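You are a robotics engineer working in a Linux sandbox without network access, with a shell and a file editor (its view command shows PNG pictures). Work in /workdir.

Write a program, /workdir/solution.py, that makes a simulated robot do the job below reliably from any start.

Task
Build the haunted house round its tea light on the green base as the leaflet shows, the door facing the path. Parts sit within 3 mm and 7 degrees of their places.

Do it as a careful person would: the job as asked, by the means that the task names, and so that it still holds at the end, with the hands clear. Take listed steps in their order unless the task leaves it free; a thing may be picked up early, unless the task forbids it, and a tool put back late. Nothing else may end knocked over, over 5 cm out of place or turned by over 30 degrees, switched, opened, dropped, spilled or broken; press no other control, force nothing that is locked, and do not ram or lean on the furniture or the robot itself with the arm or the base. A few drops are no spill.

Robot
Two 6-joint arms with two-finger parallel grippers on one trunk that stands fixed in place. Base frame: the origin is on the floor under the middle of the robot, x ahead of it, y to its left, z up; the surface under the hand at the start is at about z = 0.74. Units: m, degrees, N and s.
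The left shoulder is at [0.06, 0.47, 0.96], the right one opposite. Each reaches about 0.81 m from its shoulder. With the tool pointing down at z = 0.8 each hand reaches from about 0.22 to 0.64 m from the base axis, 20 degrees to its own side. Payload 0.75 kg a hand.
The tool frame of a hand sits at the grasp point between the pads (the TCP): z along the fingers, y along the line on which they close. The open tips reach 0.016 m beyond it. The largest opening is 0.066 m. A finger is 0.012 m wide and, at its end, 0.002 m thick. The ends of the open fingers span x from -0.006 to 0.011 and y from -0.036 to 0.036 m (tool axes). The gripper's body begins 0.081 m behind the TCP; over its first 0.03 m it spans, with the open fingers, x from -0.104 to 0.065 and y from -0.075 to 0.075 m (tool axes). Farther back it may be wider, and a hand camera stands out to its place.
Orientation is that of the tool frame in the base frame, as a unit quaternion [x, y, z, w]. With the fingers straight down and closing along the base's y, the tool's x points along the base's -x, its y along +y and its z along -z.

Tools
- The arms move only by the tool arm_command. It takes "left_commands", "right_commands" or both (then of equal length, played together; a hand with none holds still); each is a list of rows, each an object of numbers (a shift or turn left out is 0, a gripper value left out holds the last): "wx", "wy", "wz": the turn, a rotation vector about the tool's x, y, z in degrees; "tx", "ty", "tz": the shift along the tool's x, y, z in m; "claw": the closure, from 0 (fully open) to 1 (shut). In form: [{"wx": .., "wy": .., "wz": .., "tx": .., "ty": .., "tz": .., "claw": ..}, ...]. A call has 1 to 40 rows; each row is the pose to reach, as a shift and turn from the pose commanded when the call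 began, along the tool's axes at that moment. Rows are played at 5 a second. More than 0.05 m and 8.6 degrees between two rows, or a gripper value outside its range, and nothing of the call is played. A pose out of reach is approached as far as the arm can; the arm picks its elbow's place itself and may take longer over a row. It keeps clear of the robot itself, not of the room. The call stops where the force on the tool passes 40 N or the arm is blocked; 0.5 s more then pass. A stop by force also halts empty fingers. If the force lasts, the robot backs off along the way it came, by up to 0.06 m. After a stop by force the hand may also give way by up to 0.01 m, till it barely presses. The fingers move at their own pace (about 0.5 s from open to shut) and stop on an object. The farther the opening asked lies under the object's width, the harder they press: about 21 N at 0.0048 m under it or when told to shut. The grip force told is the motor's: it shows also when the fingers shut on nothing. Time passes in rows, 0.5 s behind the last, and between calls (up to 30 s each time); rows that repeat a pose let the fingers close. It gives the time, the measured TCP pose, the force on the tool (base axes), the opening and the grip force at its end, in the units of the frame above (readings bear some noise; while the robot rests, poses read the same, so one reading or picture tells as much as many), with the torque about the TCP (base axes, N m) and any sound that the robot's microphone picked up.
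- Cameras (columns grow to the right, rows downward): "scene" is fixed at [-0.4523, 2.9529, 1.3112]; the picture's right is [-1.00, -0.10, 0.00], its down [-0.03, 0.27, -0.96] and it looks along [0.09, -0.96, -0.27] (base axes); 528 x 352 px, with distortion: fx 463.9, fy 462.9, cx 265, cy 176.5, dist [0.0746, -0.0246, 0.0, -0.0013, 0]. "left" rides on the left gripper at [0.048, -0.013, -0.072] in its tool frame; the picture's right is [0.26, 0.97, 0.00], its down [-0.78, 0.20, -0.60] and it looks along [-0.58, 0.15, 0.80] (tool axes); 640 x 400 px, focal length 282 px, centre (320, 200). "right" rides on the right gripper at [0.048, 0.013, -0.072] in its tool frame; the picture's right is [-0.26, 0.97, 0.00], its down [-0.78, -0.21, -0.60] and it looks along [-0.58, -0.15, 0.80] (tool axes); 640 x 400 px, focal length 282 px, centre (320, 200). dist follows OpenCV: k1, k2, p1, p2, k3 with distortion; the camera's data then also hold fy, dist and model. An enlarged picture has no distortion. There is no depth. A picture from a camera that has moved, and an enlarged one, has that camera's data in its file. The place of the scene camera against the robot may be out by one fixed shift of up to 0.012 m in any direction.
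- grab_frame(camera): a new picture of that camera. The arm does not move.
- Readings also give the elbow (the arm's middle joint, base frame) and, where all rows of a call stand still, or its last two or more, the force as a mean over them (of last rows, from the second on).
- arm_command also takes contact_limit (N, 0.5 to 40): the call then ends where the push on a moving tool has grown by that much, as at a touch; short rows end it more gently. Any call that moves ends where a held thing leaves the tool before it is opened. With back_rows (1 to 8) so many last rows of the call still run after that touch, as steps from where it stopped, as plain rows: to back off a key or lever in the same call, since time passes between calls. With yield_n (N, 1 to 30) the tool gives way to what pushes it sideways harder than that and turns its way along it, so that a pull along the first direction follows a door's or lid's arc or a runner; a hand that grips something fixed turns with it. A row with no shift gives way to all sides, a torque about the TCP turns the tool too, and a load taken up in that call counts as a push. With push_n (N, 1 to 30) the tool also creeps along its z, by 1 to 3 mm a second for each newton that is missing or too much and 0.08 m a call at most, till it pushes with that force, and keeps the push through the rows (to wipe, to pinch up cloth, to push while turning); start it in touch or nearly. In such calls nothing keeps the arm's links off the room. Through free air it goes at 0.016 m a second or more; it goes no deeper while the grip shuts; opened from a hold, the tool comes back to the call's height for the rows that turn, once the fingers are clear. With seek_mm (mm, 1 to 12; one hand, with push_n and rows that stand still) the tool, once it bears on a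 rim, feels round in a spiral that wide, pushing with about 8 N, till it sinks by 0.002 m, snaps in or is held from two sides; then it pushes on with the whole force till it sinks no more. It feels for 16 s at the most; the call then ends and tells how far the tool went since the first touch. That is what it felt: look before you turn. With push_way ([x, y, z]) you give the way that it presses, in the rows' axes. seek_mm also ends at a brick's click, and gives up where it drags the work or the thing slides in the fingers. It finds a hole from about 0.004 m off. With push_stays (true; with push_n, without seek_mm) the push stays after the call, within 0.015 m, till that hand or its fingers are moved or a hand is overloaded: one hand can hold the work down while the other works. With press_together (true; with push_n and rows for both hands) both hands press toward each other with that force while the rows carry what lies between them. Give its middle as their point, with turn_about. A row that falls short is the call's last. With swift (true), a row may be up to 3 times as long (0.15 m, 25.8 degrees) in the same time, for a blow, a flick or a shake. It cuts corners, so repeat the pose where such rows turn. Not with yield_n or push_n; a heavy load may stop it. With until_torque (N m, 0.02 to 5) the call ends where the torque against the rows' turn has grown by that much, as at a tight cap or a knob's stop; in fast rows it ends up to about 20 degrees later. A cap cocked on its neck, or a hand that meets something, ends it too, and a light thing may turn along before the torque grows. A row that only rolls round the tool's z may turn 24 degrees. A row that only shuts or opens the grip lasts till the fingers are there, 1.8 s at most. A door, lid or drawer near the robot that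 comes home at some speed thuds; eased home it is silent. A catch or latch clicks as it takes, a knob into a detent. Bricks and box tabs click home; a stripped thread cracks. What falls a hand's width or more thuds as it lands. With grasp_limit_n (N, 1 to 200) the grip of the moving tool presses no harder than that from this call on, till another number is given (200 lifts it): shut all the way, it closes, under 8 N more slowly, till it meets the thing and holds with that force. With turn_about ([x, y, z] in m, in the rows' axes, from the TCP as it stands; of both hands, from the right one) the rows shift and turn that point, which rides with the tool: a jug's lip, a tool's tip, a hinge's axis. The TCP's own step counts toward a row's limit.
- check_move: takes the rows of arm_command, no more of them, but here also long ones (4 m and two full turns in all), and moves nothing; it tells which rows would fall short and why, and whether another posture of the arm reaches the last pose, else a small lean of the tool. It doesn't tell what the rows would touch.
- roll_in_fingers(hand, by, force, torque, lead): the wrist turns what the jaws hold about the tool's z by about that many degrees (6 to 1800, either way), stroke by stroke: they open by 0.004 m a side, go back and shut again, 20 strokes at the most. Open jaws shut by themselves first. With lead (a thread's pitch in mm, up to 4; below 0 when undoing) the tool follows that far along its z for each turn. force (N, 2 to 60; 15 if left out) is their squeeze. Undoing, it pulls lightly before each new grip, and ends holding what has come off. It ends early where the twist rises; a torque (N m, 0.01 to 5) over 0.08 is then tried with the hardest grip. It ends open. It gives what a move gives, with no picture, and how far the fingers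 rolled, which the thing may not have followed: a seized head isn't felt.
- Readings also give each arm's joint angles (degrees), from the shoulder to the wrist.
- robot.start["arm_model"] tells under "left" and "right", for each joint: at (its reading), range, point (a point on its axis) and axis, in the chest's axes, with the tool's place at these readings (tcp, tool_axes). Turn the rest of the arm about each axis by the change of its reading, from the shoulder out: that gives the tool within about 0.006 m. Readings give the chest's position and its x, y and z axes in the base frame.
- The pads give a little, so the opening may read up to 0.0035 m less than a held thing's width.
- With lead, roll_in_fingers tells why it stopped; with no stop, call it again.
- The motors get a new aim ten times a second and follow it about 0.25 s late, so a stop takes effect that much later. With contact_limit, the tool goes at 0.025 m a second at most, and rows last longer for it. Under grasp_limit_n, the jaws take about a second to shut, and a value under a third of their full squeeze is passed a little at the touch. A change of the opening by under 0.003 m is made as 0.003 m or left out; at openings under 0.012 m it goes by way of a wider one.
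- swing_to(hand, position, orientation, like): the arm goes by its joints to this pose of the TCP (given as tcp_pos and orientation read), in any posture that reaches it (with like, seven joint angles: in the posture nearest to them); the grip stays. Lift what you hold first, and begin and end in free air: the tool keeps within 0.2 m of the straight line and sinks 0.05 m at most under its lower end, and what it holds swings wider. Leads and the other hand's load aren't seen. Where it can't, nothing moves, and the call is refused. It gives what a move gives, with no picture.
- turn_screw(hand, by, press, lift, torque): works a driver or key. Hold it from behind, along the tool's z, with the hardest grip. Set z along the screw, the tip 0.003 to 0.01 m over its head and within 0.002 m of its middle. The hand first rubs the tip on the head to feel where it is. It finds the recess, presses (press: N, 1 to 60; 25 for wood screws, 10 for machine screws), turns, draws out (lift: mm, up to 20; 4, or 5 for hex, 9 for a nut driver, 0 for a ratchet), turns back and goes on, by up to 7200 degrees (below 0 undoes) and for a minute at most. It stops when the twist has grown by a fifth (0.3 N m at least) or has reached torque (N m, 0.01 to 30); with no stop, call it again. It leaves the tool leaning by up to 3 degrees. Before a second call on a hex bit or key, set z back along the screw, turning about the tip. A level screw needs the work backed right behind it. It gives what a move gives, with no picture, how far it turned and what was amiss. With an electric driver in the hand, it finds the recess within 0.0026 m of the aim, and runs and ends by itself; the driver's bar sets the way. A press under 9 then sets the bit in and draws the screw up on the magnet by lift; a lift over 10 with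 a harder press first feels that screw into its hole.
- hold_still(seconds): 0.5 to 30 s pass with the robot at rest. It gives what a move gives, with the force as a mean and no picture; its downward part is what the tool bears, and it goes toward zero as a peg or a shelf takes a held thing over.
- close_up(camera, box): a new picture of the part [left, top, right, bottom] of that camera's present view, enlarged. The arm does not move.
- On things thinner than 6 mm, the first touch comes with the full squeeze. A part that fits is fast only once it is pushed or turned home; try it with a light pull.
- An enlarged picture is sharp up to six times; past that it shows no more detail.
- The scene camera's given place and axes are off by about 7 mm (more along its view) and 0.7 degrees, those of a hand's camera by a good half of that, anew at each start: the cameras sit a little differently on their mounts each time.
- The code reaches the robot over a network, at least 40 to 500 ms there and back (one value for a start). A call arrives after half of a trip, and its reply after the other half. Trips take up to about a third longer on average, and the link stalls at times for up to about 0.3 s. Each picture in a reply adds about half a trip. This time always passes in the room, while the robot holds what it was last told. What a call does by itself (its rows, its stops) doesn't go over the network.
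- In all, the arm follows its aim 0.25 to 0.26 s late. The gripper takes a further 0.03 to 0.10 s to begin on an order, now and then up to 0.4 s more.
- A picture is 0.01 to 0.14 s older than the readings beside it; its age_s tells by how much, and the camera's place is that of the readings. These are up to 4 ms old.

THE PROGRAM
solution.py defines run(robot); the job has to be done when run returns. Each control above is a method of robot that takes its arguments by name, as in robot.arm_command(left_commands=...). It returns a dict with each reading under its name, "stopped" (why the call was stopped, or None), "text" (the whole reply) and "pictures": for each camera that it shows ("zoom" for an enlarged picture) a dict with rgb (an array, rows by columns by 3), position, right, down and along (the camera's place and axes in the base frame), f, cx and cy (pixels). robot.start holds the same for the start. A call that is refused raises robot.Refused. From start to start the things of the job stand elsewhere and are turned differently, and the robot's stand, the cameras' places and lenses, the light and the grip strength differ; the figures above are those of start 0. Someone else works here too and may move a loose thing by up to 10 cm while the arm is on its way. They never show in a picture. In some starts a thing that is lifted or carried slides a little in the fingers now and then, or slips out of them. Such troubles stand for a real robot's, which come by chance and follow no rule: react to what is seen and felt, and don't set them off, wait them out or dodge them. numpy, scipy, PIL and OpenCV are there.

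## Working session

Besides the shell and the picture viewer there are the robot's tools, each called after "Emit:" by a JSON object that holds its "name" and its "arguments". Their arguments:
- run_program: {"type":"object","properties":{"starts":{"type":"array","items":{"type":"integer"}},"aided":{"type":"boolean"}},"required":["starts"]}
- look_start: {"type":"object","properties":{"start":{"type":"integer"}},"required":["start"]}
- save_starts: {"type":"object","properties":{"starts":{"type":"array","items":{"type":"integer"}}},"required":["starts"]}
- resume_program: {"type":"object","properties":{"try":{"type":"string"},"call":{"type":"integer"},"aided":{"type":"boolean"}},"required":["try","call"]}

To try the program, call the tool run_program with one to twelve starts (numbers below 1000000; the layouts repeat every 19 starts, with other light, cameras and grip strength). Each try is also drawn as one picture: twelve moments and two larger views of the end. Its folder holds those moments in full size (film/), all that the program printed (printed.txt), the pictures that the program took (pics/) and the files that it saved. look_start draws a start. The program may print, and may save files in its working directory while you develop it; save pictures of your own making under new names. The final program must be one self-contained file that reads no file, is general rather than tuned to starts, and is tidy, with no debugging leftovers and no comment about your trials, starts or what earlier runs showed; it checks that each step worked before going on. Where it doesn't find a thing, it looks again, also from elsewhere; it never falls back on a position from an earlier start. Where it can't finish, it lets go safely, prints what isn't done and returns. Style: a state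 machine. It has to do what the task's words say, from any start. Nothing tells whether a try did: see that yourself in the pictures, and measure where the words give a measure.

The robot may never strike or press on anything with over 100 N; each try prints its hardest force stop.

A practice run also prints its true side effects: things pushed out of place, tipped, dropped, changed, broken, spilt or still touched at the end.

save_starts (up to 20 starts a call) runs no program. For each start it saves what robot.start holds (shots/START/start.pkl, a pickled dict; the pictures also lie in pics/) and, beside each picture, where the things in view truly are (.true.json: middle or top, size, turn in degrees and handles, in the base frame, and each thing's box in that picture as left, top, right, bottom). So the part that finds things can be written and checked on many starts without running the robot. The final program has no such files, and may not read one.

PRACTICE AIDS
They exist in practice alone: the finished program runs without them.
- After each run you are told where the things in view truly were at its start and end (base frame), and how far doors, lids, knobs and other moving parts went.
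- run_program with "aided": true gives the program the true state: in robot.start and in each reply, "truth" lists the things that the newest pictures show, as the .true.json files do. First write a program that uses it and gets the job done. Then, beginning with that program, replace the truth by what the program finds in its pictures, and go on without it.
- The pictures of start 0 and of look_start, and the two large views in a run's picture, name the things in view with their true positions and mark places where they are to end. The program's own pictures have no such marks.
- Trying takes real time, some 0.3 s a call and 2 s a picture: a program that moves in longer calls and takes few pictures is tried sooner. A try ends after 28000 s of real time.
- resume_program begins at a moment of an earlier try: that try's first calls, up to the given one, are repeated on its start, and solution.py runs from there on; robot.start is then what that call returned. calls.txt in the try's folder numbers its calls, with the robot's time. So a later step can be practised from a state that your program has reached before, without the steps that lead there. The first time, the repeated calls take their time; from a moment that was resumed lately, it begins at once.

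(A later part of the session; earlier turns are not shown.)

Emit:
{"name": "run_program", "arguments": {"starts": [155,156,157,158,159,160,161,162,163,164,165,166]}}

```text
start 155: the program ran to its end; ended at 1173 s after 638 calls; force stops 0; side effects: none; picture: runs/033_start155/film.png
truly, at the start (base frame, m): graveyard base middle [0.329, 0.126, 0.749], turned 114.0 degrees; battery tea light middle [0.372, 0.426, 0.758], turned 29.0 degrees; window wall middle [0.385, 0.33, 0.776], turned -75.0 degrees; window wall middle [0.354, 0.322, 0.776], turned -75.0 degrees; window wall middle [0.323, 0.314, 0.776], turned -75.0 degrees; door wall middle [0.292, 0.305, 0.776], turned -75.0 degrees; grooved corner post middle [0.502, -0.065, 0.782], turned -95.0 degrees; grooved corner post middle [0.499, -0.109, 0.782], turned -95.0 degrees; grooved corner post middle [0.495, -0.153, 0.782], turned -95.0 degrees; grooved corner post middle [0.492, -0.196, 0.782], turned -95.0 degrees; upper storey middle [0.535, 0.275, 0.768], turned 171.0 degrees; slate roof middle [0.582, 0.422, 0.758], turned -11.0 degrees; chimney middle [0.496, 0.032, 0.756], turned -143.0 degrees; chimney middle [0.286, -0.175, 0.756], turned -170.0 degrees; roof bat middle [0.436, -0.166, 0.775], turned -95.0 degrees; gravestone middle [0.386, -0.067, 0.766], turned -95.0 degrees
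truly, at the end (base frame, m): graveyard base middle [0.301, 0.064, 0.749], turned 99.0 degrees; battery tea light middle [0.281, 0.061, 0.772], turned -168.0 degrees; window wall middle [0.246, 0.055, 0.786], turned 99.0 degrees; window wall middle [0.287, 0.026, 0.786], turned 9.0 degrees; window wall middle [0.276, 0.097, 0.786], turned -171.0 degrees; door wall middle [0.317, 0.067, 0.786], turned -81.0 degrees; grooved corner post middle [0.311, 0.103, 0.782], turned -81.0 degrees; grooved corner post middle [0.24, 0.091, 0.782], turned 9.0 degrees; grooved corner post middle [0.252, 0.02, 0.782], turned 99.0 degrees; grooved corner post middle [0.323, 0.031, 0.782], turned 9.0 degrees; upper storey middle [0.282, 0.061, 0.842], turned 99.0 degrees; slate roof middle [0.282, 0.061, 0.882], turned -81.0 degrees; chimney middle [0.278, 0.087, 0.906], turned -81.0 degrees; chimney middle [0.286, 0.035, 0.906], turned 99.0 degrees; roof bat middle [0.282, 0.062, 0.921], turned 99.0 degrees; gravestone middle [0.341, 0.133, 0.766], turned 99.0 degrees
test drop window wall [422 108 793]
Setback: dropped
test drop roof [409 81 863]
Setback: dropped
The house is built.

start 156: the program ran to its end; ended at 1246 s after 722 calls; force stops 0; side effects: none; picture: runs/033_start156/film.png
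truly, at the start (base frame, m): graveyard base middle [0.53, 0.162, 0.749], turned -5.0 degrees; battery tea light middle [0.345, 0.138, 0.758], turned -157.0 degrees; window wall middle [0.494, 0.328, 0.776], turned -98.0 degrees; window wall middle [0.462, 0.333, 0.776], turned -98.0 degrees; window wall middle [0.43, 0.338, 0.776], turned -98.0 degrees; door wall middle [0.399, 0.343, 0.776], turned -98.0 degrees; grooved corner post middle [0.479, -0.036, 0.782], turned -65.0 degrees; grooved corner post middle [0.498, -0.076, 0.782], turned -65.0 degrees; grooved corner post middle [0.517, -0.116, 0.782], turned -65.0 degrees; grooved corner post middle [0.535, -0.156, 0.782], turned -65.0 degrees; upper storey middle [0.641, 0.451, 0.768], turned 108.0 degrees; slate roof middle [0.333, 0.444, 0.758], turned 9.0 degrees; chimney middle [0.401, -0.219, 0.747], turned 102.0 degrees; chimney middle [0.63, 0.054, 0.756], turned 72.0 degrees; roof bat middle [0.472, -0.157, 0.775], turned -65.0 degrees; gravestone middle [0.379, -0.095, 0.766], turned -65.0 degrees
truly, at the end (base frame, m): graveyard base middle [0.387, 0.101, 0.749], turned -94.0 degrees; battery tea light middle [0.407, 0.098, 0.772], turned 79.0 degrees; window wall middle [0.404, 0.063, 0.786], turned -4.0 degrees; door wall middle [0.371, 0.101, 0.786], turned -94.0 degrees; grooved corner post middle [0.373, 0.138, 0.782], turned -94.0 degrees; grooved corner post middle [0.44, 0.06, 0.782], turned -94.0 degrees; grooved corner post middle [0.369, 0.065, 0.782], turned -4.0 degrees; upper storey middle [0.408, 0.099, 0.842], turned 86.0 degrees; slate roof middle [0.407, 0.099, 0.882], turned 86.0 degrees; chimney middle [0.406, 0.073, 0.906], turned -94.0 degrees; chimney middle [0.408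, 0.125, 0.906], turned -4.0 degrees; roof bat middle [0.407, 0.098, 0.921], turned -94.0 degrees; gravestone middle [0.333, 0.042, 0.766], turned 86.0 degrees; dead tree middle [0.341, 0.17, 0.778], turned -94.0 degrees; earring box middle [0.387, -0.375, 0.748], turned -84.0 degrees; wall holder middle [0.446, 0.336, 0.747], turned -98.0 degrees
test drop door wall [370 106 857]
Setback: dropped
Setback: the door wall has moved
Setback: the chimney was not gripped well
test drop gravestone [358 29 871]
Setback: dropped
The house is built.

start 157: the program ran to its end; ended at 1309 s after 697 calls; force stops 0; side effects: none; picture: runs/033_start157/film.png
truly, at the start (base frame, m): graveyard base middle [0.406, -0.031, 0.749], turned -6.0 degrees; battery tea light middle [0.672, 0.31, 0.758], turned 13.0 degrees; window wall middle [0.456, 0.173, 0.776], turned -93.0 degrees; window wall middle [0.424, 0.175, 0.776], turned -93.0 degrees; window wall middle [0.392, 0.176, 0.776], turned -93.0 degrees; door wall middle [0.36, 0.178, 0.776], turned -93.0 degrees; grooved corner post middle [0.484, -0.175, 0.782], turned -76.0 degrees; grooved corner post middle [0.495, -0.218, 0.782], turned -76.0 degrees; grooved corner post middle [0.505, -0.261, 0.782], turned -76.0 degrees; grooved corner post middle [0.516, -0.303, 0.782], turned -76.0 degrees; upper storey middle [0.586, 0.188, 0.768], turned -36.0 degrees; slate roof middle [0.359, 0.316, 0.758], turned -51.0 degrees; chimney middle [0.596, -0.147, 0.756], turned -165.0 degrees; chimney middle [0.642, -0.278, 0.756], turned -92.0 degrees; roof bat middle [0.454, -0.292, 0.775], turned -76.0 degrees; gravestone middle [0.374, -0.214, 0.766], turned -76.0 degrees
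truly, at the end (base frame, m): graveyard base middle [0.377, -0.037, 0.749], turned -8.0 degrees; window wall middle [0.345, -0.013, 0.786], turned -99.0 degrees; window wall middle [0.386, 0.018, 0.786], turned 171.0 degrees; door wall middle [0.376, -0.054, 0.786], turned -8.0 degrees; grooved corner post middle [0.421, 0.013, 0.782], turned 82.0 degrees; grooved corner post middle [0.35, 0.023, 0.782], turned -97.0 degrees; grooved corner post middle [0.339, -0.048, 0.782], turned -8.0 degrees; upper storey middle [0.381, -0.018, 0.842], turned -8.0 degrees; slate roof middle [0.381, -0.018, 0.882], turned 172.0 degrees; chimney middle [0.355, -0.014, 0.906], turned 172.0 degrees; chimney middle [0.406, -0.022, 0.906], turned -8.0 degrees; roof bat middle [0.381, -0.018, 0.921], turned -8.0 degrees; gravestone middle [0.432, -0.096, 0.766], turned -9.0 degrees; dead tree middle [0.304, -0.078, 0.778], turned -7.0 degrees; earring box middle [0.387, -0.525, 0.748], turned -84.0 degrees; post holder middle [0.439, -0.257, 0.747], turned -76.0 degrees
test drop post [489 -10 802]
Setback: dropped
Setback: the door wall did not go in
test drop upper storey [553 110 795]
Setback: dropped
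Setback: the gravestone did not go in
The house is built.

start 158: the program ran to its end; ended at 1165 s after 680 calls; force stops 0; side effects: none; picture: runs/033_start158/film.png
truly, at the start (base frame, m): graveyard base middle [0.397, 0.054, 0.749], turned 106.0 degrees; battery tea light middle [0.288, 0.225, 0.758], turned -159.0 degrees; window wall middle [0.486, 0.264, 0.776], turned -92.0 degrees; window wall middle [0.454, 0.265, 0.776], turned -92.0 degrees; window wall middle [0.422, 0.266, 0.776], turned -92.0 degrees; door wall middle [0.39, 0.267, 0.776], turned -92.0 degrees; grooved corner post middle [0.436, -0.15, 0.782], turned -99.0 degrees; grooved corner post middle [0.43, -0.193, 0.782], turned -99.0 degrees; grooved corner post middle [0.423, -0.237, 0.782], turned -99.0 degrees; grooved corner post middle [0.416, -0.28, 0.782], turned -99.0 degrees; upper storey middle [0.637, 0.224, 0.768], turned -113.0 degrees; slate roof middle [0.508, 0.394, 0.758], turned 171.0 degrees; chimney middle [0.548, -0.055, 0.756], turned -142.0 degrees; roof bat middle [0.363, -0.246, 0.775], turned -99.0 degrees; gravestone middle [0.32, -0.143, 0.766], turned -99.0 degrees; dead tree middle [0.376, -0.161, 0.778], turned -99.0 degrees
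truly, at the end (base frame, m): graveyard base middle [0.376, -0.001, 0.749], turned 2.0 degrees; battery tea light middle [0.376, 0.018, 0.772], turned 152.0 degrees; window wall middle [0.34, 0.017, 0.786], turned 92.0 degrees; door wall middle [0.377, -0.017, 0.786], turned -177.0 degrees; grooved corner post middle [0.338, 0.054, 0.782], turned 2.0 degrees; grooved corner post middle [0.341, -0.019, 0.782], turned 2.0 degrees; upper storey middle [0.376, 0.019, 0.842], turned -178.0 degrees; slate roof middle [0.377, 0.019, 0.882], turned 2.0 degrees; roof bat middle [0.377, 0.019, 0.921], turned 2.0 degrees; gravestone middle [0.44, -0.048, 0.766], turned 3.0 degrees; dead tree middle [0.312, -0.054, 0.778], turned 2.0 degrees; earring box middle [0.337, -0.475, 0.748], turned -84.0 degrees; post holder middle [0.369, -0.207, 0.747], turned -99.0 degrees; candle tin middle [0.442, -0.475, 0.748], turned -100.0 degrees; wall holder middle [0.438, 0.266, 0.747], turned -92.0 degrees
test drop door wall [405 189 790]
Setback: dropped
test drop roof [460 345 791]
Setback: dropped
The house is built.

start 159: the program ran to its end; ended at 1303 s after 569 calls; force stops 0; side effects: none; picture: runs/033_start159/film.png
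truly, at the start (base frame, m): graveyard base middle [0.386, 0.136, 0.749], turned -92.0 degrees; battery tea light middle [0.312, 0.451, 0.758], turned -95.0 degrees; window wall middle [0.408, 0.36, 0.776], turned -87.0 degrees; window wall middle [0.376, 0.358, 0.776], turned -87.0 degrees; window wall middle [0.344, 0.356, 0.776], turned -87.0 degrees; door wall middle [0.312, 0.355, 0.776], turned -87.0 degrees; grooved corner post middle [0.548, -0.037, 0.782], turned -107.0 degrees; grooved corner post middle [0.535, -0.079, 0.782], turned -107.0 degrees; grooved corner post middle [0.522, -0.121, 0.782], turned -107.0 degrees; grooved corner post middle [0.51, -0.163, 0.782], turned -107.0 degrees; upper storey middle [0.526, 0.332, 0.768], turned -113.0 degrees; slate roof middle [0.435, 0.451, 0.758], turned 177.0 degrees; chimney middle [0.417, -0.254, 0.756], turned -9.0 degrees; roof bat middle [0.462, -0.122, 0.775], turned -107.0 degrees; gravestone middle [0.433, -0.014, 0.766], turned -107.0 degrees; dead tree middle [0.486, -0.04, 0.778], turned -107.0 degrees
truly, at the end (base frame, m): graveyard base middle [0.342, 0.14, 0.749], turned -107.0 degrees; window wall middle [0.396, 0.122, 0.786], turned -107.0 degrees; window wall middle [0.372, 0.168, 0.786], turned -17.0 degrees; window wall middle [0.35, 0.099, 0.786], turned -17.0 degrees; grooved corner post middle [0.406, 0.157, 0.782], turned 163.0 degrees; grooved corner post middle [0.385, 0.088, 0.782], turned -107.0 degrees; grooved corner post middle [0.316, 0.11, 0.782], turned -17.0 degrees; grooved corner post middle [0.338, 0.179, 0.782], turned -17.0 degrees; upper storey middle [0.36, 0.133, 0.842], turned 73.0 degrees; slate roof middle [0.36, 0.133, 0.882], turned 73.0 degrees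; chimney middle [0.353, 0.108, 0.906], turned -107.0 degrees; chimney middle [0.368, 0.157, 0.906], turned -17.0 degrees; roof bat middle [0.397, 0.009, 0.75], turned -9.0 degrees; gravestone middle [0.43, -0.014, 0.766], turned -107.0 degrees; dead tree middle [0.482, -0.041, 0.778], turned -108.0 degrees; earring box middle [0.337, -0.375, 0.748], turned -84.0 degrees
test drop roof [404 123 920]
Setback: dropped
test drop bat [374 126 966]
Setback: dropped
Not done: bat, tree, gravestone.

start 160: the program ran to its end; ended at 1246 s after 671 calls; force stops 0; side effects: none; picture: runs/033_start160/film.png
truly, at the start (base frame, m): graveyard base middle [0.403, 0.122, 0.749], turned -169.0 degrees; battery tea light middle [0.348, 0.376, 0.758], turned -141.0 degrees; window wall middle [0.368, 0.275, 0.776], turned -96.0 degrees; window wall middle [0.337, 0.279, 0.776], turned -96.0 degrees; window wall middle [0.305, 0.283, 0.776], turned -96.0 degrees; door wall middle [0.273, 0.286, 0.776], turned -96.0 degrees; grooved corner post middle [0.453, -0.043, 0.782], turned -82.0 degrees; grooved corner post middle [0.459, -0.086, 0.782], turned -82.0 degrees; grooved corner post middle [0.466, -0.13, 0.782], turned -82.0 degrees; grooved corner post middle [0.472, -0.173, 0.782], turned -82.0 degrees; upper storey middle [0.496, 0.297, 0.768], turned -158.0 degrees; slate roof middle [0.539, 0.428, 0.758], turned 101.0 degrees; chimney middle [0.247, -0.264, 0.756], turned -70.0 degrees; roof bat middle [0.411, -0.156, 0.775], turned -82.0 degrees; gravestone middle [0.34, -0.07, 0.766], turned -82.0 degrees; dead tree middle [0.399, -0.071, 0.778], turned -82.0 degrees
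truly, at the end (base frame, m): graveyard base middle [0.363, 0.098, 0.749], turned -139.0 degrees; window wall middle [0.404, 0.106, 0.786], turned -49.0 degrees; window wall middle [0.4, 0.056, 0.786], turned -140.0 degrees; window wall middle [0.349, 0.059, 0.786], turned 131.0 degrees; door wall middle [0.353, 0.111, 0.786], turned -139.0 degrees; grooved corner post middle [0.38, 0.134, 0.782], turned -140.0 degrees; grooved corner post middle [0.325, 0.087, 0.782], turned -49.0 degrees; grooved corner post middle [0.373, 0.032, 0.782], turned 41.0 degrees; upper storey middle [0.377, 0.084, 0.842], turned 41.0 degrees; slate roof middle [0.377, 0.084, 0.882], turned -139.0 degrees; chimney middle [0.396, 0.101, 0.906], turned 130.0 degrees; roof bat middle [0.377, 0.084, 0.921], turned -140.0 degrees; gravestone middle [0.284, 0.096, 0.766], turned -139.0 degrees; dead tree middle [0.381, 0.179, 0.778], turned -139.0 degrees; earring box middle [0.287, -0.425, 0.748], turned -84.0 degrees; wall holder middle [0.322, 0.28, 0.747], turned -96.0 degrees
Setback: the roof is not where it was
test drop chimney [275 -94 802]
Setback: dropped
test drop tree [459 179 837]
Setback: dropped
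The house is built.

start 161: the program ran to its end; ended at 1164 s after 655 calls; force stops 0; side effects: none; picture: runs/033_start161/film.png
truly, at the start (base frame, m): graveyard base middle [0.306, 0.062, 0.749], turned -9.0 degrees; window wall middle [0.393, 0.256, 0.776], turned -73.0 degrees; window wall middle [0.362, 0.247, 0.776], turned -73.0 degrees; window wall middle [0.332, 0.238, 0.776], turned -73.0 degrees; door wall middle [0.301, 0.228, 0.776], turned -73.0 degrees; grooved corner post middle [0.348, -0.129, 0.782], turned -74.0 degrees; grooved corner post middle [0.36, -0.171, 0.782], turned -74.0 degrees; grooved corner post middle [0.372, -0.213, 0.782], turned -74.0 degrees; grooved corner post middle [0.384, -0.256, 0.782], turned -74.0 degrees; upper storey middle [0.536, 0.28, 0.768], turned -168.0 degrees; slate roof middle [0.476, 0.389, 0.758], turned 2.0 degrees; chimney middle [0.445, 0.025, 0.756], turned -144.0 degrees; chimney middle [0.309, -0.072, 0.756], turned 13.0 degrees; roof bat middle [0.322, -0.247, 0.775], turned -74.0 degrees; gravestone middle [0.239, -0.172, 0.766], turned -74.0 degrees; dead tree middle [0.298, -0.165, 0.778], turned -74.0 degrees
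truly, at the end (base frame, m): graveyard base middle [0.316, -0.002, 0.749], turned -10.0 degrees; battery tea light middle [0.32, 0.018, 0.772], turned -66.0 degrees; window wall middle [0.284, 0.024, 0.786], turned 81.0 degrees; door wall middle [0.314, -0.018, 0.786], turned 171.0 degrees; grooved corner post middle [0.361, 0.048, 0.782], turned 170.0 degrees; grooved corner post middle [0.29, 0.06, 0.782], turned 170.0 degrees; grooved corner post middle [0.278, -0.012, 0.782], turned -10.0 degrees; grooved corner post middle [0.349, -0.024, 0.782], turned -10.0 degrees; upper storey middle [0.32, 0.017, 0.842], turned 170.0 degrees; slate roof middle [0.32, 0.017, 0.882], turned 170.0 degrees; chimney middle [0.346, 0.013, 0.906], turned 170.0 degrees; chimney middle [0.295, 0.022, 0.906], turned -10.0 degrees; roof bat middle [0.32, 0.017, 0.921], turned -10.0 degrees; gravestone middle [0.369, -0.061, 0.766], turned -10.0 degrees; dead tree middle [0.243, -0.04, 0.778], turned -10.0 degrees; earring box middle [0.287, -0.475, 0.748], turned -84.0 degrees
test drop chimney [450 -194 794]
Setback: dropped
Setback: the base was not gripped well
Setback: the base is not where it was
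test drop tree [261 -94 803]
Setback: dropped
The house is built.

start 162: the program ran to its end; ended at 1254 s after 663 calls; force stops 0; side effects: none; picture: runs/033_start162/film.png
truly, at the start (base frame, m): graveyard base middle [0.485, 0.119, 0.749], turned -170.0 degrees; battery tea light middle [0.394, 0.399, 0.758], turned -132.0 degrees; window wall middle [0.426, 0.307, 0.776], turned -82.0 degrees; window wall middle [0.394, 0.303, 0.776], turned -82.0 degrees; window wall middle [0.363, 0.298, 0.776], turned -82.0 degrees; door wall middle [0.331, 0.294, 0.776], turned -82.0 degrees; grooved corner post middle [0.607, -0.041, 0.782], turned -75.0 degrees; grooved corner post middle [0.618, -0.083, 0.782], turned -75.0 degrees; grooved corner post middle [0.63, -0.126, 0.782], turned -75.0 degrees; grooved corner post middle [0.641, -0.169, 0.782], turned -75.0 degrees; upper storey middle [0.579, 0.301, 0.768], turned -119.0 degrees; slate roof middle [0.659, 0.436, 0.758], turned -40.0 degrees; chimney middle [0.412, -0.049, 0.756], turned -84.0 degrees; chimney middle [0.428, -0.276, 0.756], turned 39.0 degrees; roof bat middle [0.578, -0.158, 0.775], turned -75.0 degrees; gravestone middle [0.498, -0.081, 0.766], turned -75.0 degrees
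truly, at the end (base frame, m): graveyard base middle [0.362, 0.081, 0.749], turned -96.0 degrees; window wall middle [0.379, 0.043, 0.786], turned -5.0 degrees; door wall middle [0.347, 0.083, 0.786], turned -96.0 degrees; grooved corner post middle [0.415, 0.04, 0.782], turned -6.0 degrees; grooved corner post middle [0.343, 0.047, 0.782], turned -6.0 degrees; grooved corner post middle [0.35, 0.119, 0.782], turned -4.0 degrees; upper storey middle [0.383, 0.079, 0.842], turned 84.0 degrees; slate roof middle [0.383, 0.079, 0.882], turned -96.0 degrees; chimney middle [0.381, 0.053, 0.906], turned -6.0 degrees; chimney middle [0.386, 0.104, 0.906], turned 174.0 degrees; roof bat middle [0.383, 0.079, 0.921], turned -96.0 degrees; gravestone middle [0.307, 0.025, 0.766], turned 84.0 degrees; dead tree middle [0.319, 0.153, 0.778], turned -96.0 degrees; earring box middle [0.387, -0.375, 0.748], turned -84.0 degrees; wall holder middle [0.38, 0.3, 0.747], turned -81.0 degrees; candle tin middle [0.492, -0.375, 0.748], turned -100.0 degrees
test drop chimney [449 -122 838]
Setback: dropped
test drop gravestone [322 -5 829]
Setback: dropped
Setback: the gravestone did not go in
The house is built.

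start 163: the program ran to its end; ended at 1220 s after 677 calls; force stops 0; side effects: none; picture: runs/033_start163/film.png
truly, at the start (base frame, m): graveyard base middle [0.377, 0.04, 0.749], turned -90.0 degrees; battery tea light middle [0.449, 0.398, 0.758], turned -94.0 degrees; window wall middle [0.312, 0.236, 0.776], turned -119.0 degrees; window wall middle [0.284, 0.251, 0.776], turned -119.0 degrees; window wall middle [0.256, 0.267, 0.776], turned -119.0 degrees; door wall middle [0.228, 0.282, 0.776], turned -119.0 degrees; grooved corner post middle [0.337, -0.113, 0.782], turned -98.0 degrees; grooved corner post middle [0.331, -0.157, 0.782], turned -98.0 degrees; grooved corner post middle [0.325, -0.2, 0.782], turned -98.0 degrees; grooved corner post middle [0.319, -0.244, 0.782], turned -98.0 degrees; upper storey middle [0.48, 0.237, 0.768], turned 166.0 degrees; slate roof middle [0.291, 0.39, 0.758], turned -139.0 degrees; chimney middle [0.393, -0.124, 0.756], turned -15.0 degrees; chimney middle [0.385, -0.301, 0.756], turned -76.0 degrees; roof bat middle [0.265, -0.21, 0.775], turned -98.0 degrees; gravestone middle [0.22, -0.108, 0.766], turned -98.0 degrees
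truly, at the end (base frame, m): graveyard base middle [0.378, 0.04, 0.749], turned -90.0 degrees; window wall middle [0.399, 0.004, 0.786], turned 0.0 degrees; door wall middle [0.362, 0.04, 0.786], turned 90.0 degrees; grooved corner post middle [0.362, 0.004, 0.782], turned -90.0 degrees; grooved corner post middle [0.362, 0.077, 0.782], turned 90.0 degrees; upper storey middle [0.399, 0.04, 0.842], turned -90.0 degrees; slate roof middle [0.399, 0.04, 0.882], turned -90.0 degrees; chimney middle [0.399, 0.014, 0.906], turned -90.0 degrees; chimney middle [0.4, 0.066, 0.906], turned 89.0 degrees; roof bat middle [0.397, 0.04, 0.921], turned -90.0 degrees; gravestone middle [0.328, -0.021, 0.766], turned -90.0 degrees; dead tree middle [0.329, 0.107, 0.778], turned -90.0 degrees; earring box middle [0.287, -0.475, 0.748], turned -84.0 degrees; wall holder middle [0.272, 0.256, 0.747], turned -118.0 degrees; candle tin middle [0.392, -0.475, 0.748], turned -100.0 degrees; post holder middle [0.269, -0.161, 0.747], turned -96.0 degrees
test drop post [456 17 801]
Setback: dropped
test drop tree [280 -121 805]
Setback: dropped
The house is built.

start 164: the program ran to its end; ended at 1064 s after 671 calls; force stops 0; side effects: none; picture: runs/033_start164/film.png
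truly, at the start (base frame, m): graveyard base middle [0.456, -0.005, 0.749], turned 2.0 degrees; window wall middle [0.408, 0.213, 0.776], turned -89.0 degrees; window wall middle [0.376, 0.212, 0.776], turned -89.0 degrees; window wall middle [0.344, 0.212, 0.776], turned -89.0 degrees; door wall middle [0.312, 0.211, 0.776], turned -89.0 degrees; grooved corner post middle [0.414, -0.208, 0.782], turned -90.0 degrees; grooved corner post middle [0.415, -0.252, 0.782], turned -90.0 degrees; grooved corner post middle [0.415, -0.296, 0.782], turned -90.0 degrees; grooved corner post middle [0.415, -0.34, 0.782], turned -90.0 degrees; upper storey middle [0.503, 0.16, 0.768], turned 97.0 degrees; slate roof middle [0.557, 0.312, 0.758], turned 43.0 degrees; roof bat middle [0.357, -0.315, 0.775], turned -90.0 degrees; gravestone middle [0.299, -0.22, 0.766], turned -90.0 degrees; dead tree middle [0.357, -0.229, 0.778], turned -90.0 degrees; post holder middle [0.357, -0.275, 0.747], turned -90.0 degrees; wall holder middle [0.36, 0.212, 0.747], turned -89.0 degrees
truly, at the end (base frame, m): graveyard base middle [0.384, -0.037, 0.749], turned -12.0 degrees; battery tea light middle [0.389, -0.017, 0.772], turned -110.0 degrees; window wall middle [0.354, -0.009, 0.786], turned -102.0 degrees; door wall middle [0.382, -0.052, 0.786], turned 168.0 degrees; grooved corner post middle [0.361, 0.025, 0.782], turned -102.0 degrees; grooved corner post middle [0.417, -0.06, 0.782], turned -12.0 degrees; grooved corner post middle [0.346, -0.045, 0.782], turned -12.0 degrees; upper storey middle [0.39, -0.017, 0.842], turned 168.0 degrees; slate roof middle [0.39, -0.017, 0.882], turned -12.0 degrees; chimney middle [0.416, -0.022, 0.906], turned -102.0 degrees; roof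 bat middle [0.39, -0.017, 0.921], turned -12.0 degrees; gravestone middle [0.435, -0.098, 0.766], turned -12.0 degrees; dead tree middle [0.309, -0.072, 0.778], turned -12.0 degrees; earring box middle [0.287, -0.525, 0.748], turned -84.0 degrees; post holder middle [0.358, -0.275, 0.747], turned -90.0 degrees; candle tin middle [0.392, -0.525, 0.748], turned -100.0 degrees
test drop post [448 -89 783]
Setback: dropped
test drop window wall [439 78 791]
Setback: dropped
Setback: the gravestone did not go in
The house is built.

start 165: the program ran to its end; ended at 1393 s after 696 calls; force stops 0; side effects: none; picture: runs/033_start165/film.png
truly, at the start (base frame, m): graveyard base middle [0.395, 0.171, 0.749], turned -17.0 degrees; battery tea light middle [0.346, 0.525, 0.758], turned -79.0 degrees; window wall middle [0.365, 0.395, 0.776], turned -64.0 degrees; window wall middle [0.337, 0.381, 0.776], turned -64.0 degrees; window wall middle [0.308, 0.367, 0.776], turned -64.0 degrees; door wall middle [0.279, 0.353, 0.776], turned -64.0 degrees; grooved corner post middle [0.495, -0.011, 0.782], turned -94.0 degrees; grooved corner post middle [0.492, -0.055, 0.782], turned -94.0 degrees; grooved corner post middle [0.489, -0.099, 0.782], turned -94.0 degrees; grooved corner post middle [0.486, -0.143, 0.782], turned -94.0 degrees; upper storey middle [0.505, 0.361, 0.768], turned -80.0 degrees; slate roof middle [0.475, 0.507, 0.758], turned 69.0 degrees; chimney middle [0.55, -0.176, 0.756], turned -33.0 degrees; chimney middle [0.305, -0.108, 0.756], turned 155.0 degrees; roof bat middle [0.43, -0.113, 0.775], turned -94.0 degrees; gravestone middle [0.378, -0.015, 0.766], turned -94.0 degrees
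truly, at the end (base frame, m): graveyard base middle [0.335, 0.142, 0.749], turned -92.0 degrees; window wall middle [0.356, 0.178, 0.786], turned -2.0 degrees; window wall middle [0.354, 0.105, 0.786], turned 178.0 degrees; door wall middle [0.318, 0.142, 0.786], turned -92.0 degrees; grooved corner post middle [0.32, 0.179, 0.782], turned 88.0 degrees; grooved corner post middle [0.392, 0.176, 0.782], turned -92.0 degrees; grooved corner post middle [0.317, 0.107, 0.782], turned -2.0 degrees; grooved corner post middle [0.39, 0.104, 0.782], turned -2.0 degrees; upper storey middle [0.355, 0.142, 0.842], turned 88.0 degrees; slate roof middle [0.354, 0.142, 0.882], turned -92.0 degrees; chimney middle [0.356, 0.168, 0.906], turned -2.0 degrees; chimney middle [0.353, 0.117, 0.906], turned 88.0 degrees; roof bat middle [0.354, 0.143, 0.921], turned -92.0 degrees; gravestone middle [0.283, 0.082, 0.766], turned -92.0 degrees; dead tree middle [0.287, 0.211, 0.778], turned -92.0 degrees; wall holder middle [0.325, 0.371, 0.747], turned -64.0 degrees
test drop door wall [363 285 792]
Setback: dropped
test drop chimney [327 -47 804]
Setback: dropped
Setback: the gravestone did not go in
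The house is built.

start 166: the program ran to its end; ended at 1228 s after 742 calls; force stops 0; side effects: none; picture: runs/033_start166/film.png
truly, at the start (base frame, m): graveyard base middle [0.537, -0.011, 0.749], turned -177.0 degrees; battery tea light middle [0.281, 0.37, 0.758], turned -71.0 degrees; window wall middle [0.476, 0.257, 0.776], turned -80.0 degrees; window wall middle [0.444, 0.251, 0.776], turned -80.0 degrees; window wall middle [0.413, 0.246, 0.776], turned -80.0 degrees; door wall middle [0.381, 0.24, 0.776], turned -80.0 degrees; grooved corner post middle [0.38, -0.093, 0.782], turned -99.0 degrees; grooved corner post middle [0.373, -0.136, 0.782], turned -99.0 degrees; grooved corner post middle [0.366, -0.179, 0.782], turned -99.0 degrees; grooved corner post middle [0.359, -0.223, 0.782], turned -99.0 degrees; upper storey middle [0.573, 0.193, 0.768], turned 82.0 degrees; slate roof middle [0.374, 0.098, 0.758], turned 3.0 degrees; chimney middle [0.361, 0.012, 0.756], turned -113.0 degrees; chimney middle [0.398, -0.001, 0.756], turned 1.0 degrees; roof bat middle [0.306, -0.188, 0.775], turned -99.0 degrees; gravestone middle [0.264, -0.085, 0.766], turned -99.0 degrees
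truly, at the end (base frame, m): graveyard base middle [0.388, 0.062, 0.749], turned -103.0 degrees; window wall middle [0.4, 0.023, 0.786], turned 168.0 degrees; window wall middle [0.416, 0.093, 0.786], turned -13.0 degrees; door wall middle [0.372, 0.066, 0.786], turned -103.0 degrees; grooved corner post middle [0.364, 0.03, 0.782], turned -102.0 degrees; grooved corner post middle [0.451, 0.085, 0.782], turned 167.0 degrees; grooved corner post middle [0.38, 0.101, 0.782], turned 77.0 degrees; upper storey middle [0.408, 0.057, 0.842], turned 77.0 degrees; slate roof middle [0.408, 0.058, 0.882], turned 77.0 degrees; chimney middle [0.414, 0.083, 0.906], turned 167.0 degrees; chimney middle [0.403, 0.032, 0.906], turned -103.0 degrees; roof bat middle [0.408, 0.058, 0.921], turned -103.0 degrees; gravestone middle [0.326, 0.012, 0.766], turned -103.0 degrees; dead tree middle [0.354, 0.139, 0.778], turned -103.0 degrees; earring box middle [0.337, -0.475, 0.748], turned -84.0 degrees; candle tin middle [0.442, -0.475, 0.748], turned -100.0 degrees
test drop post [482 -35 803]
Setback: dropped
Setback: the post did not go in
Setback: the upper storey is not where it was
test drop upper storey [567 97 780]
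Setback: dropped
The house is built.
```

```bash
cd /workdir; sed -n '/def gauge/,/def verify/p' src/i_scout.py; grep -n "fit bat" runs/033_start163/trace.txt | cut -c1-150; grep -A12 "== approach.* bat " runs/033_start163/trace.txt | grep "lower\|homed" | cut -c1-300;  echo; grep -A60 "DROPPED bat" runs/033_start159/trace.txt | cut -c1-220
```

```text
    def gauge(self, parts, pictures):
        """For each of these seated parts: whether it is seen, its pose, and whether it sits well."""
        supports = list(dict.fromkeys(part.parent for part in parts))
        for support in supports:
            fit, = self.fit([support], pictures, [level_spread(support.pose, 3, 2, 0.7, 0.4)], 4 * MM)
            if fit.good:
                support.correct(fit.pose)
            else:
                self.refit(support.root, pictures[-1])
        things = list(dict.fromkeys(supports + parts))
        covs = [spread(3, 3) if thing in parts else level_spread(thing.pose, 3, 2, 0.7, 0.4) for thing in things]
        fits = dict(zip(things, self.fit(things, pictures, covs, 2.5 * MM)))
        found = []
        for part in parts:
            fit, below = fits[part], fits[part.parent]
            middle = shift(part.shape.middle)
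            off = untwist(inv((below if below.good else part.parent).pose @ part.seat.spot @ middle) @ fit.pose @ middle)
            found.append((fit.good, fit.pose, norm(off[:3]) < 2.5 * MM and norm(off[3:]) < 6 * DEG))
        return found

    def verify(self, part, pictures):
349: 528    fit bat: s0.84 n194 d[0.4 -0.3 0.7][-1.0 0.1 0.3]
357: 545    fit bat: s0.83 n274 d[-0.2 0.9 0.2][5.5 0.1 0.0]
393: 577    fit bat: s0.82 n182 d[0.0 0.7 0.2][5.2 0.1 0.4]
454: 671    fit bat: s0.90 n263 d[-0.1 -0.0 0.3][4.8 0.2 -0.0]
459: 672    fit bat: s0.88 n208 d[-1.4 -1.9 0.9][5.0 0.4 0.7]
463: 673    fit bat: s0.87 n395 d[-0.1 0.1 0.4][5.3 0.1 -0.0]
467: 675    fit bat: s0.89 n577 d[-0.1 0.3 0.4][5.5 0.1 -0.0]
 519    homed [-0.58 0.98 1.41] in 0
 522    homed [0.30 0.30 0.26] in 3
 540    lower e10 left -0.1 n11 [-0.4 -0.6 4.6]0.0 [0.0 0.0 1.3]-1.1 [0.2 0.2 0.9]0.1 [0.2 0.1 0.8]0.0 [0.1 0.2 0.3]1.2 [-0.1 -0.0 -0.6]1.2 [-0.2 0.0 -0.7]0.6 [-0.6 -0.5 -3.0]0.9 [-0.2 0.4 -8.6]1.0 [-0.2 0.3 -8.9]1.4 [-0.3 0.3 -10.1]2.2

 536 DROPPED bat row 25/29 at [374.3 126.0 965.7]
 538 SETBACK dropped
 538 == recover t=1176 cpu=183
 543 == choose t=1184 cpu=183
 543 == search t=1184 cpu=183
 545    fit roof: s0.96 n319 d[0.1 -1.0 -0.5][-0.0 -0.2 0.1]
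 545    fit roof: s0.95 n317 d[0.0 0.0 -0.1][-0.0 -0.0 -0.0]
 545    fit bat: s0.22 n163 d[-0.0 -0.4 -1.3][0.8 0.8 2.5]
 545    gauge 01
 546       match l0 s0.35 n97 w-2.0 t0.16
 546       match l71 s0.39 n210 w-2.3 t0.60
 546       match l71 s0.38 n211 w-2.4 t0.61
 546       match l90 s0.22 n141 w-3.9 t0.68
 546       match l90 s0.30 n135 w-2.9 t0.42
 546       match l180 s0.32 n184 w-3.1 t0.54
 548       tumble [383.7 140.4 834.1] l13 s0.67 n8 w0.3 t0.00
 548    confirm bat False 
 548    try_seats bat False
 550    cand bat [203 418 746] l71 s0.77 w1.6 t0.54 | [202 313 746] l71 s0.56 w0.1 t0.59 | [200 329 746] l71 s0.56 w0.2 t0.97
 553       match l0 s0.34 n153 w-2.6 t0.99
 553       match l71 s0.44 n100 w-1.1 t0.97
 553       match l71 s0.42 n102 w-1.3 t0.97
 553       match l90 s0.17 n152 w-4.6 t0.87
 553       match l90 s0.19 n155 w-4.5 t0.88
 553       match l180 s0.37 n159 w-2.3 t0.93
 555       tumble [138.3 386.0 616.9] l85 s0.21 n135 w-4.0 t0.97
 555    confirm bat False 
 556       match l0 s0.12 n21 w-2.0 t0.98
 556       match l71 s0.35 n128 w-2.3 t0.98
 556       match l72 s0.42 n137 w-1.5 t0.97
 556       match l90 s0.25 n127 w-3.4 t0.77
 556       match l90 s0.25 n128 w-3.4 t0.75
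 556       match l179 s0.36 n147 w-2.3 t0.94
 558       tumble [201.2 344.9 732.8] l81 s0.49 n239 w-0.9 t0.84
 558    confirm bat False 
 562    cand bat [391 130 740] l0 s0.00 w-0.0 t0.00 | [389 -17 744] l90 s0.53 w-0.3 t0.80 | [148 -153 744] l90 s0.49 w-0.6 t0.88
 563       match l1 s0.18 n142 w-4.4 t0.65
 563       match l71 s0.33 n134 w-2.5 t0.23
 563       match l71 s0.28 n193 w-3.8 t0.55
 563       match l90 s0.31 n190 w-3.3 t0.88
 563       match l90 s0.30 n187 w-3.4 t0.86
 563       match l180 s0.25 n238 w-4.7 t0.49
 565       tumble [390.0 -19.1 745.6] l83 s0.81 n412 w5.2 t0.90
 565    confirm bat True [390.0 -19.1 745.6] 171 l83
 565 == choose t=1273 cpu=242
 565 == inspect t=1273 cpu=242
 567    fit base: s0.83 n600 d[-0.6 -1.3 0.1][0.0 -0.0 0.0]
 567    fit upper storey: s0.92 n322 d[-0.3 0.3 -0.2][-0.3 -0.1 0.1]
 567    fit roof: s0.90 n301 d[-0.6 1.1 -0.5][-0.1 0.0 -0.0]
 567    fit base: s0.82 n613 d[-0.0 0.0 0.2][0.1 -0.0 -0.0]
 567    fit upper storey: s0.94 n310 d[-0.0 0.0 0.1][0.1 -0.0 0.0]
 567    fit roof: s0.90 n305 d[0.0 -0.0 -0.1][0.0 0.0 0.0]
 567    fit chimney: s0.88 n160 d[-0.2 -0.4 0.1][-0.1 -0.1 0.1]
 567    fit chimney: s0.93 n162 d[0.2 0.2 0.1][-0.2 0.0 -0.4]
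 567    gauge 11 11 11 11
 567 == choose t=1273 cpu=244
 567 == choose t=1273 cpu=244
 567 == give_up t=1273 cpu=250
 567 == park t=1273 cpu=250
 569 == report t=1302 cpu=250
```

```bash
cd /workdir; ls runs/033_start159 runs/033_start159/film; python - <<'E'
from PIL import Image
im=Image.open('runs/033_start159/film.png'); print(im.size)
E
```

```text
runs/033_start159:
calls.txt
film
film.png
log.pkl
pics
printed.txt
solution.py
trace.txt
truth.pkl

runs/033_start159/film:
00_0s.png
01_44s.png
02_81s.png
03_125s.png
04_237s.png
05_301s.png
06_431s.png
07_533s.png
08_731s.png
09_1011s.png
10_1122s.png
11_1303s.png
(1280, 1000)
```

```bash
cd /workdir/tools; cat pic.py | head -20; python pic.py 33 159:563,565 163:545,673,675 156:720 162:660 2>&1 | tail -3; grep -n "== park" ../runs/033_start156/trace.txt ../runs/033_start162/trace.txt;  sed -n 330,358p ../runs/033_start163/trace.txt | cut -c1-200
```

```text
"""pic.py run start:call,call ... -> pics/a.png"""
from rp import *
ims=[]
for a in sys.argv[2:]:
    n,calls=a.split(':'); L=load(f'../runs/{int(sys.argv[1]):03d}_start{n}')
    for c in map(int,calls.split(',')):
        while not L[c][2]['pictures'] or L[c][0] not in ('grab_frame','close_up'): c-=1
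        p=list(withrgb(L[c][2])['pictures'].values())[0]; im=np.ascontiguousarray(p['rgb'][::-1,::-1]); cv2.putText(im,f'{n} {c}',(4,16),0,0.55,(0,255,0),2); ims.append(im)
sheet(ims,3,sc=0.8)
../runs/033_start156/trace.txt:532: 720 == park t=1238 cpu=206
../runs/033_start162/trace.txt:478: 661 == park t=1244 cpu=204
 498    fit chimney: s0.90 n121 d[0.2 0.5 1.1][0.8 -0.8 0.0]
 498    fit roof: s0.93 n401 d[0.2 -0.0 0.1][-0.0 -0.0 0.3]
 498 == insert t=907 cpu=189
 509    lower e10 left 0.1 n10 [-0.3 -1.0 6.9]-0.3 [0.4 -0.8 2.2]-0.1 [0.5 -0.6 2.1]1.0 [0.3 -0.5 1.8]1.3 [0.3 -0.7 0.6]1.8 [0.5 -0.7 -0.5]1.3 [0.1 0.1 -0.7]0.5 [-0.5 -0.5 -2.6]1.3 [-0.6 0.7 -7.0]1.6 
 509 == release t=919 cpu=189
 512 == check t=923 cpu=189
 514    fit roof: s0.93 n413 d[-0.8 0.1 0.2][0.0 -0.1 -0.1]
 514    fit roof: s0.91 n416 d[0.0 0.0 -0.1][-0.0 0.0 -0.0]
 514    fit chimney: s0.96 n146 d[-0.3 0.4 0.2][-0.1 -0.3 0.1]
 514    gauge 11
 514 == choose t=923 cpu=189
 514 == approach t=923 cpu=189 bat right cost 0.67 tilt 30 w 8+11 at [261.0 -212.2 743.8] -98 to [399.3 35.2 891.0]
 516    fit post holder: s0.86 n345 d[-0.7 1.2 0.3][-0.3 -0.0 0.2]
 516    refit post holder True [267.5 -172.0 740.3] -97.3 lean 0.3
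 516 == grasp t=926 cpu=190
 519    homed [-0.58 0.98 1.41] in 0
 522    homed [0.30 0.30 0.26] in 3
 523 == carry t=936 cpu=190 width 7.5
 526 == aim t=947 cpu=191 width 7.5
 528    fit bat: s0.84 n194 d[0.4 -0.3 0.7][-1.0 0.1 0.3]
 528    fit roof: s0.95 n300 d[0.1 0.2 -0.6][0.0 0.1 0.1]
 528 == insert t=947 cpu=192
 540    lower e10 left -0.1 n11 [-0.4 -0.6 4.6]0.0 [0.0 0.0 1.3]-1.1 [0.2 0.2 0.9]0.1 [0.2 0.1 0.8]0.0 [0.1 0.2 0.3]1.2 [-0.1 -0.0 -0.6]1.2 [-0.2 0.0 -0.7]0.6 [-0.6 -0.5 -3.0]0.9 [-0.2 0.4 -8.6]1.0 [-
 540 == release t=960 cpu=192
 543 == check t=964 cpu=192
 545    fit roof: s0.92 n355 d[-0.1 -0.1 0.1][0.2 -0.1 -0.0]
 545    fit roof: s0.93 n351 d[0.1 0.1 -0.3][-0.1 0.1 0.0]
 545    fit bat: s0.83 n274 d[-0.2 0.9 0.2][5.5 0.1 0.0]
 545    gauge 11
```

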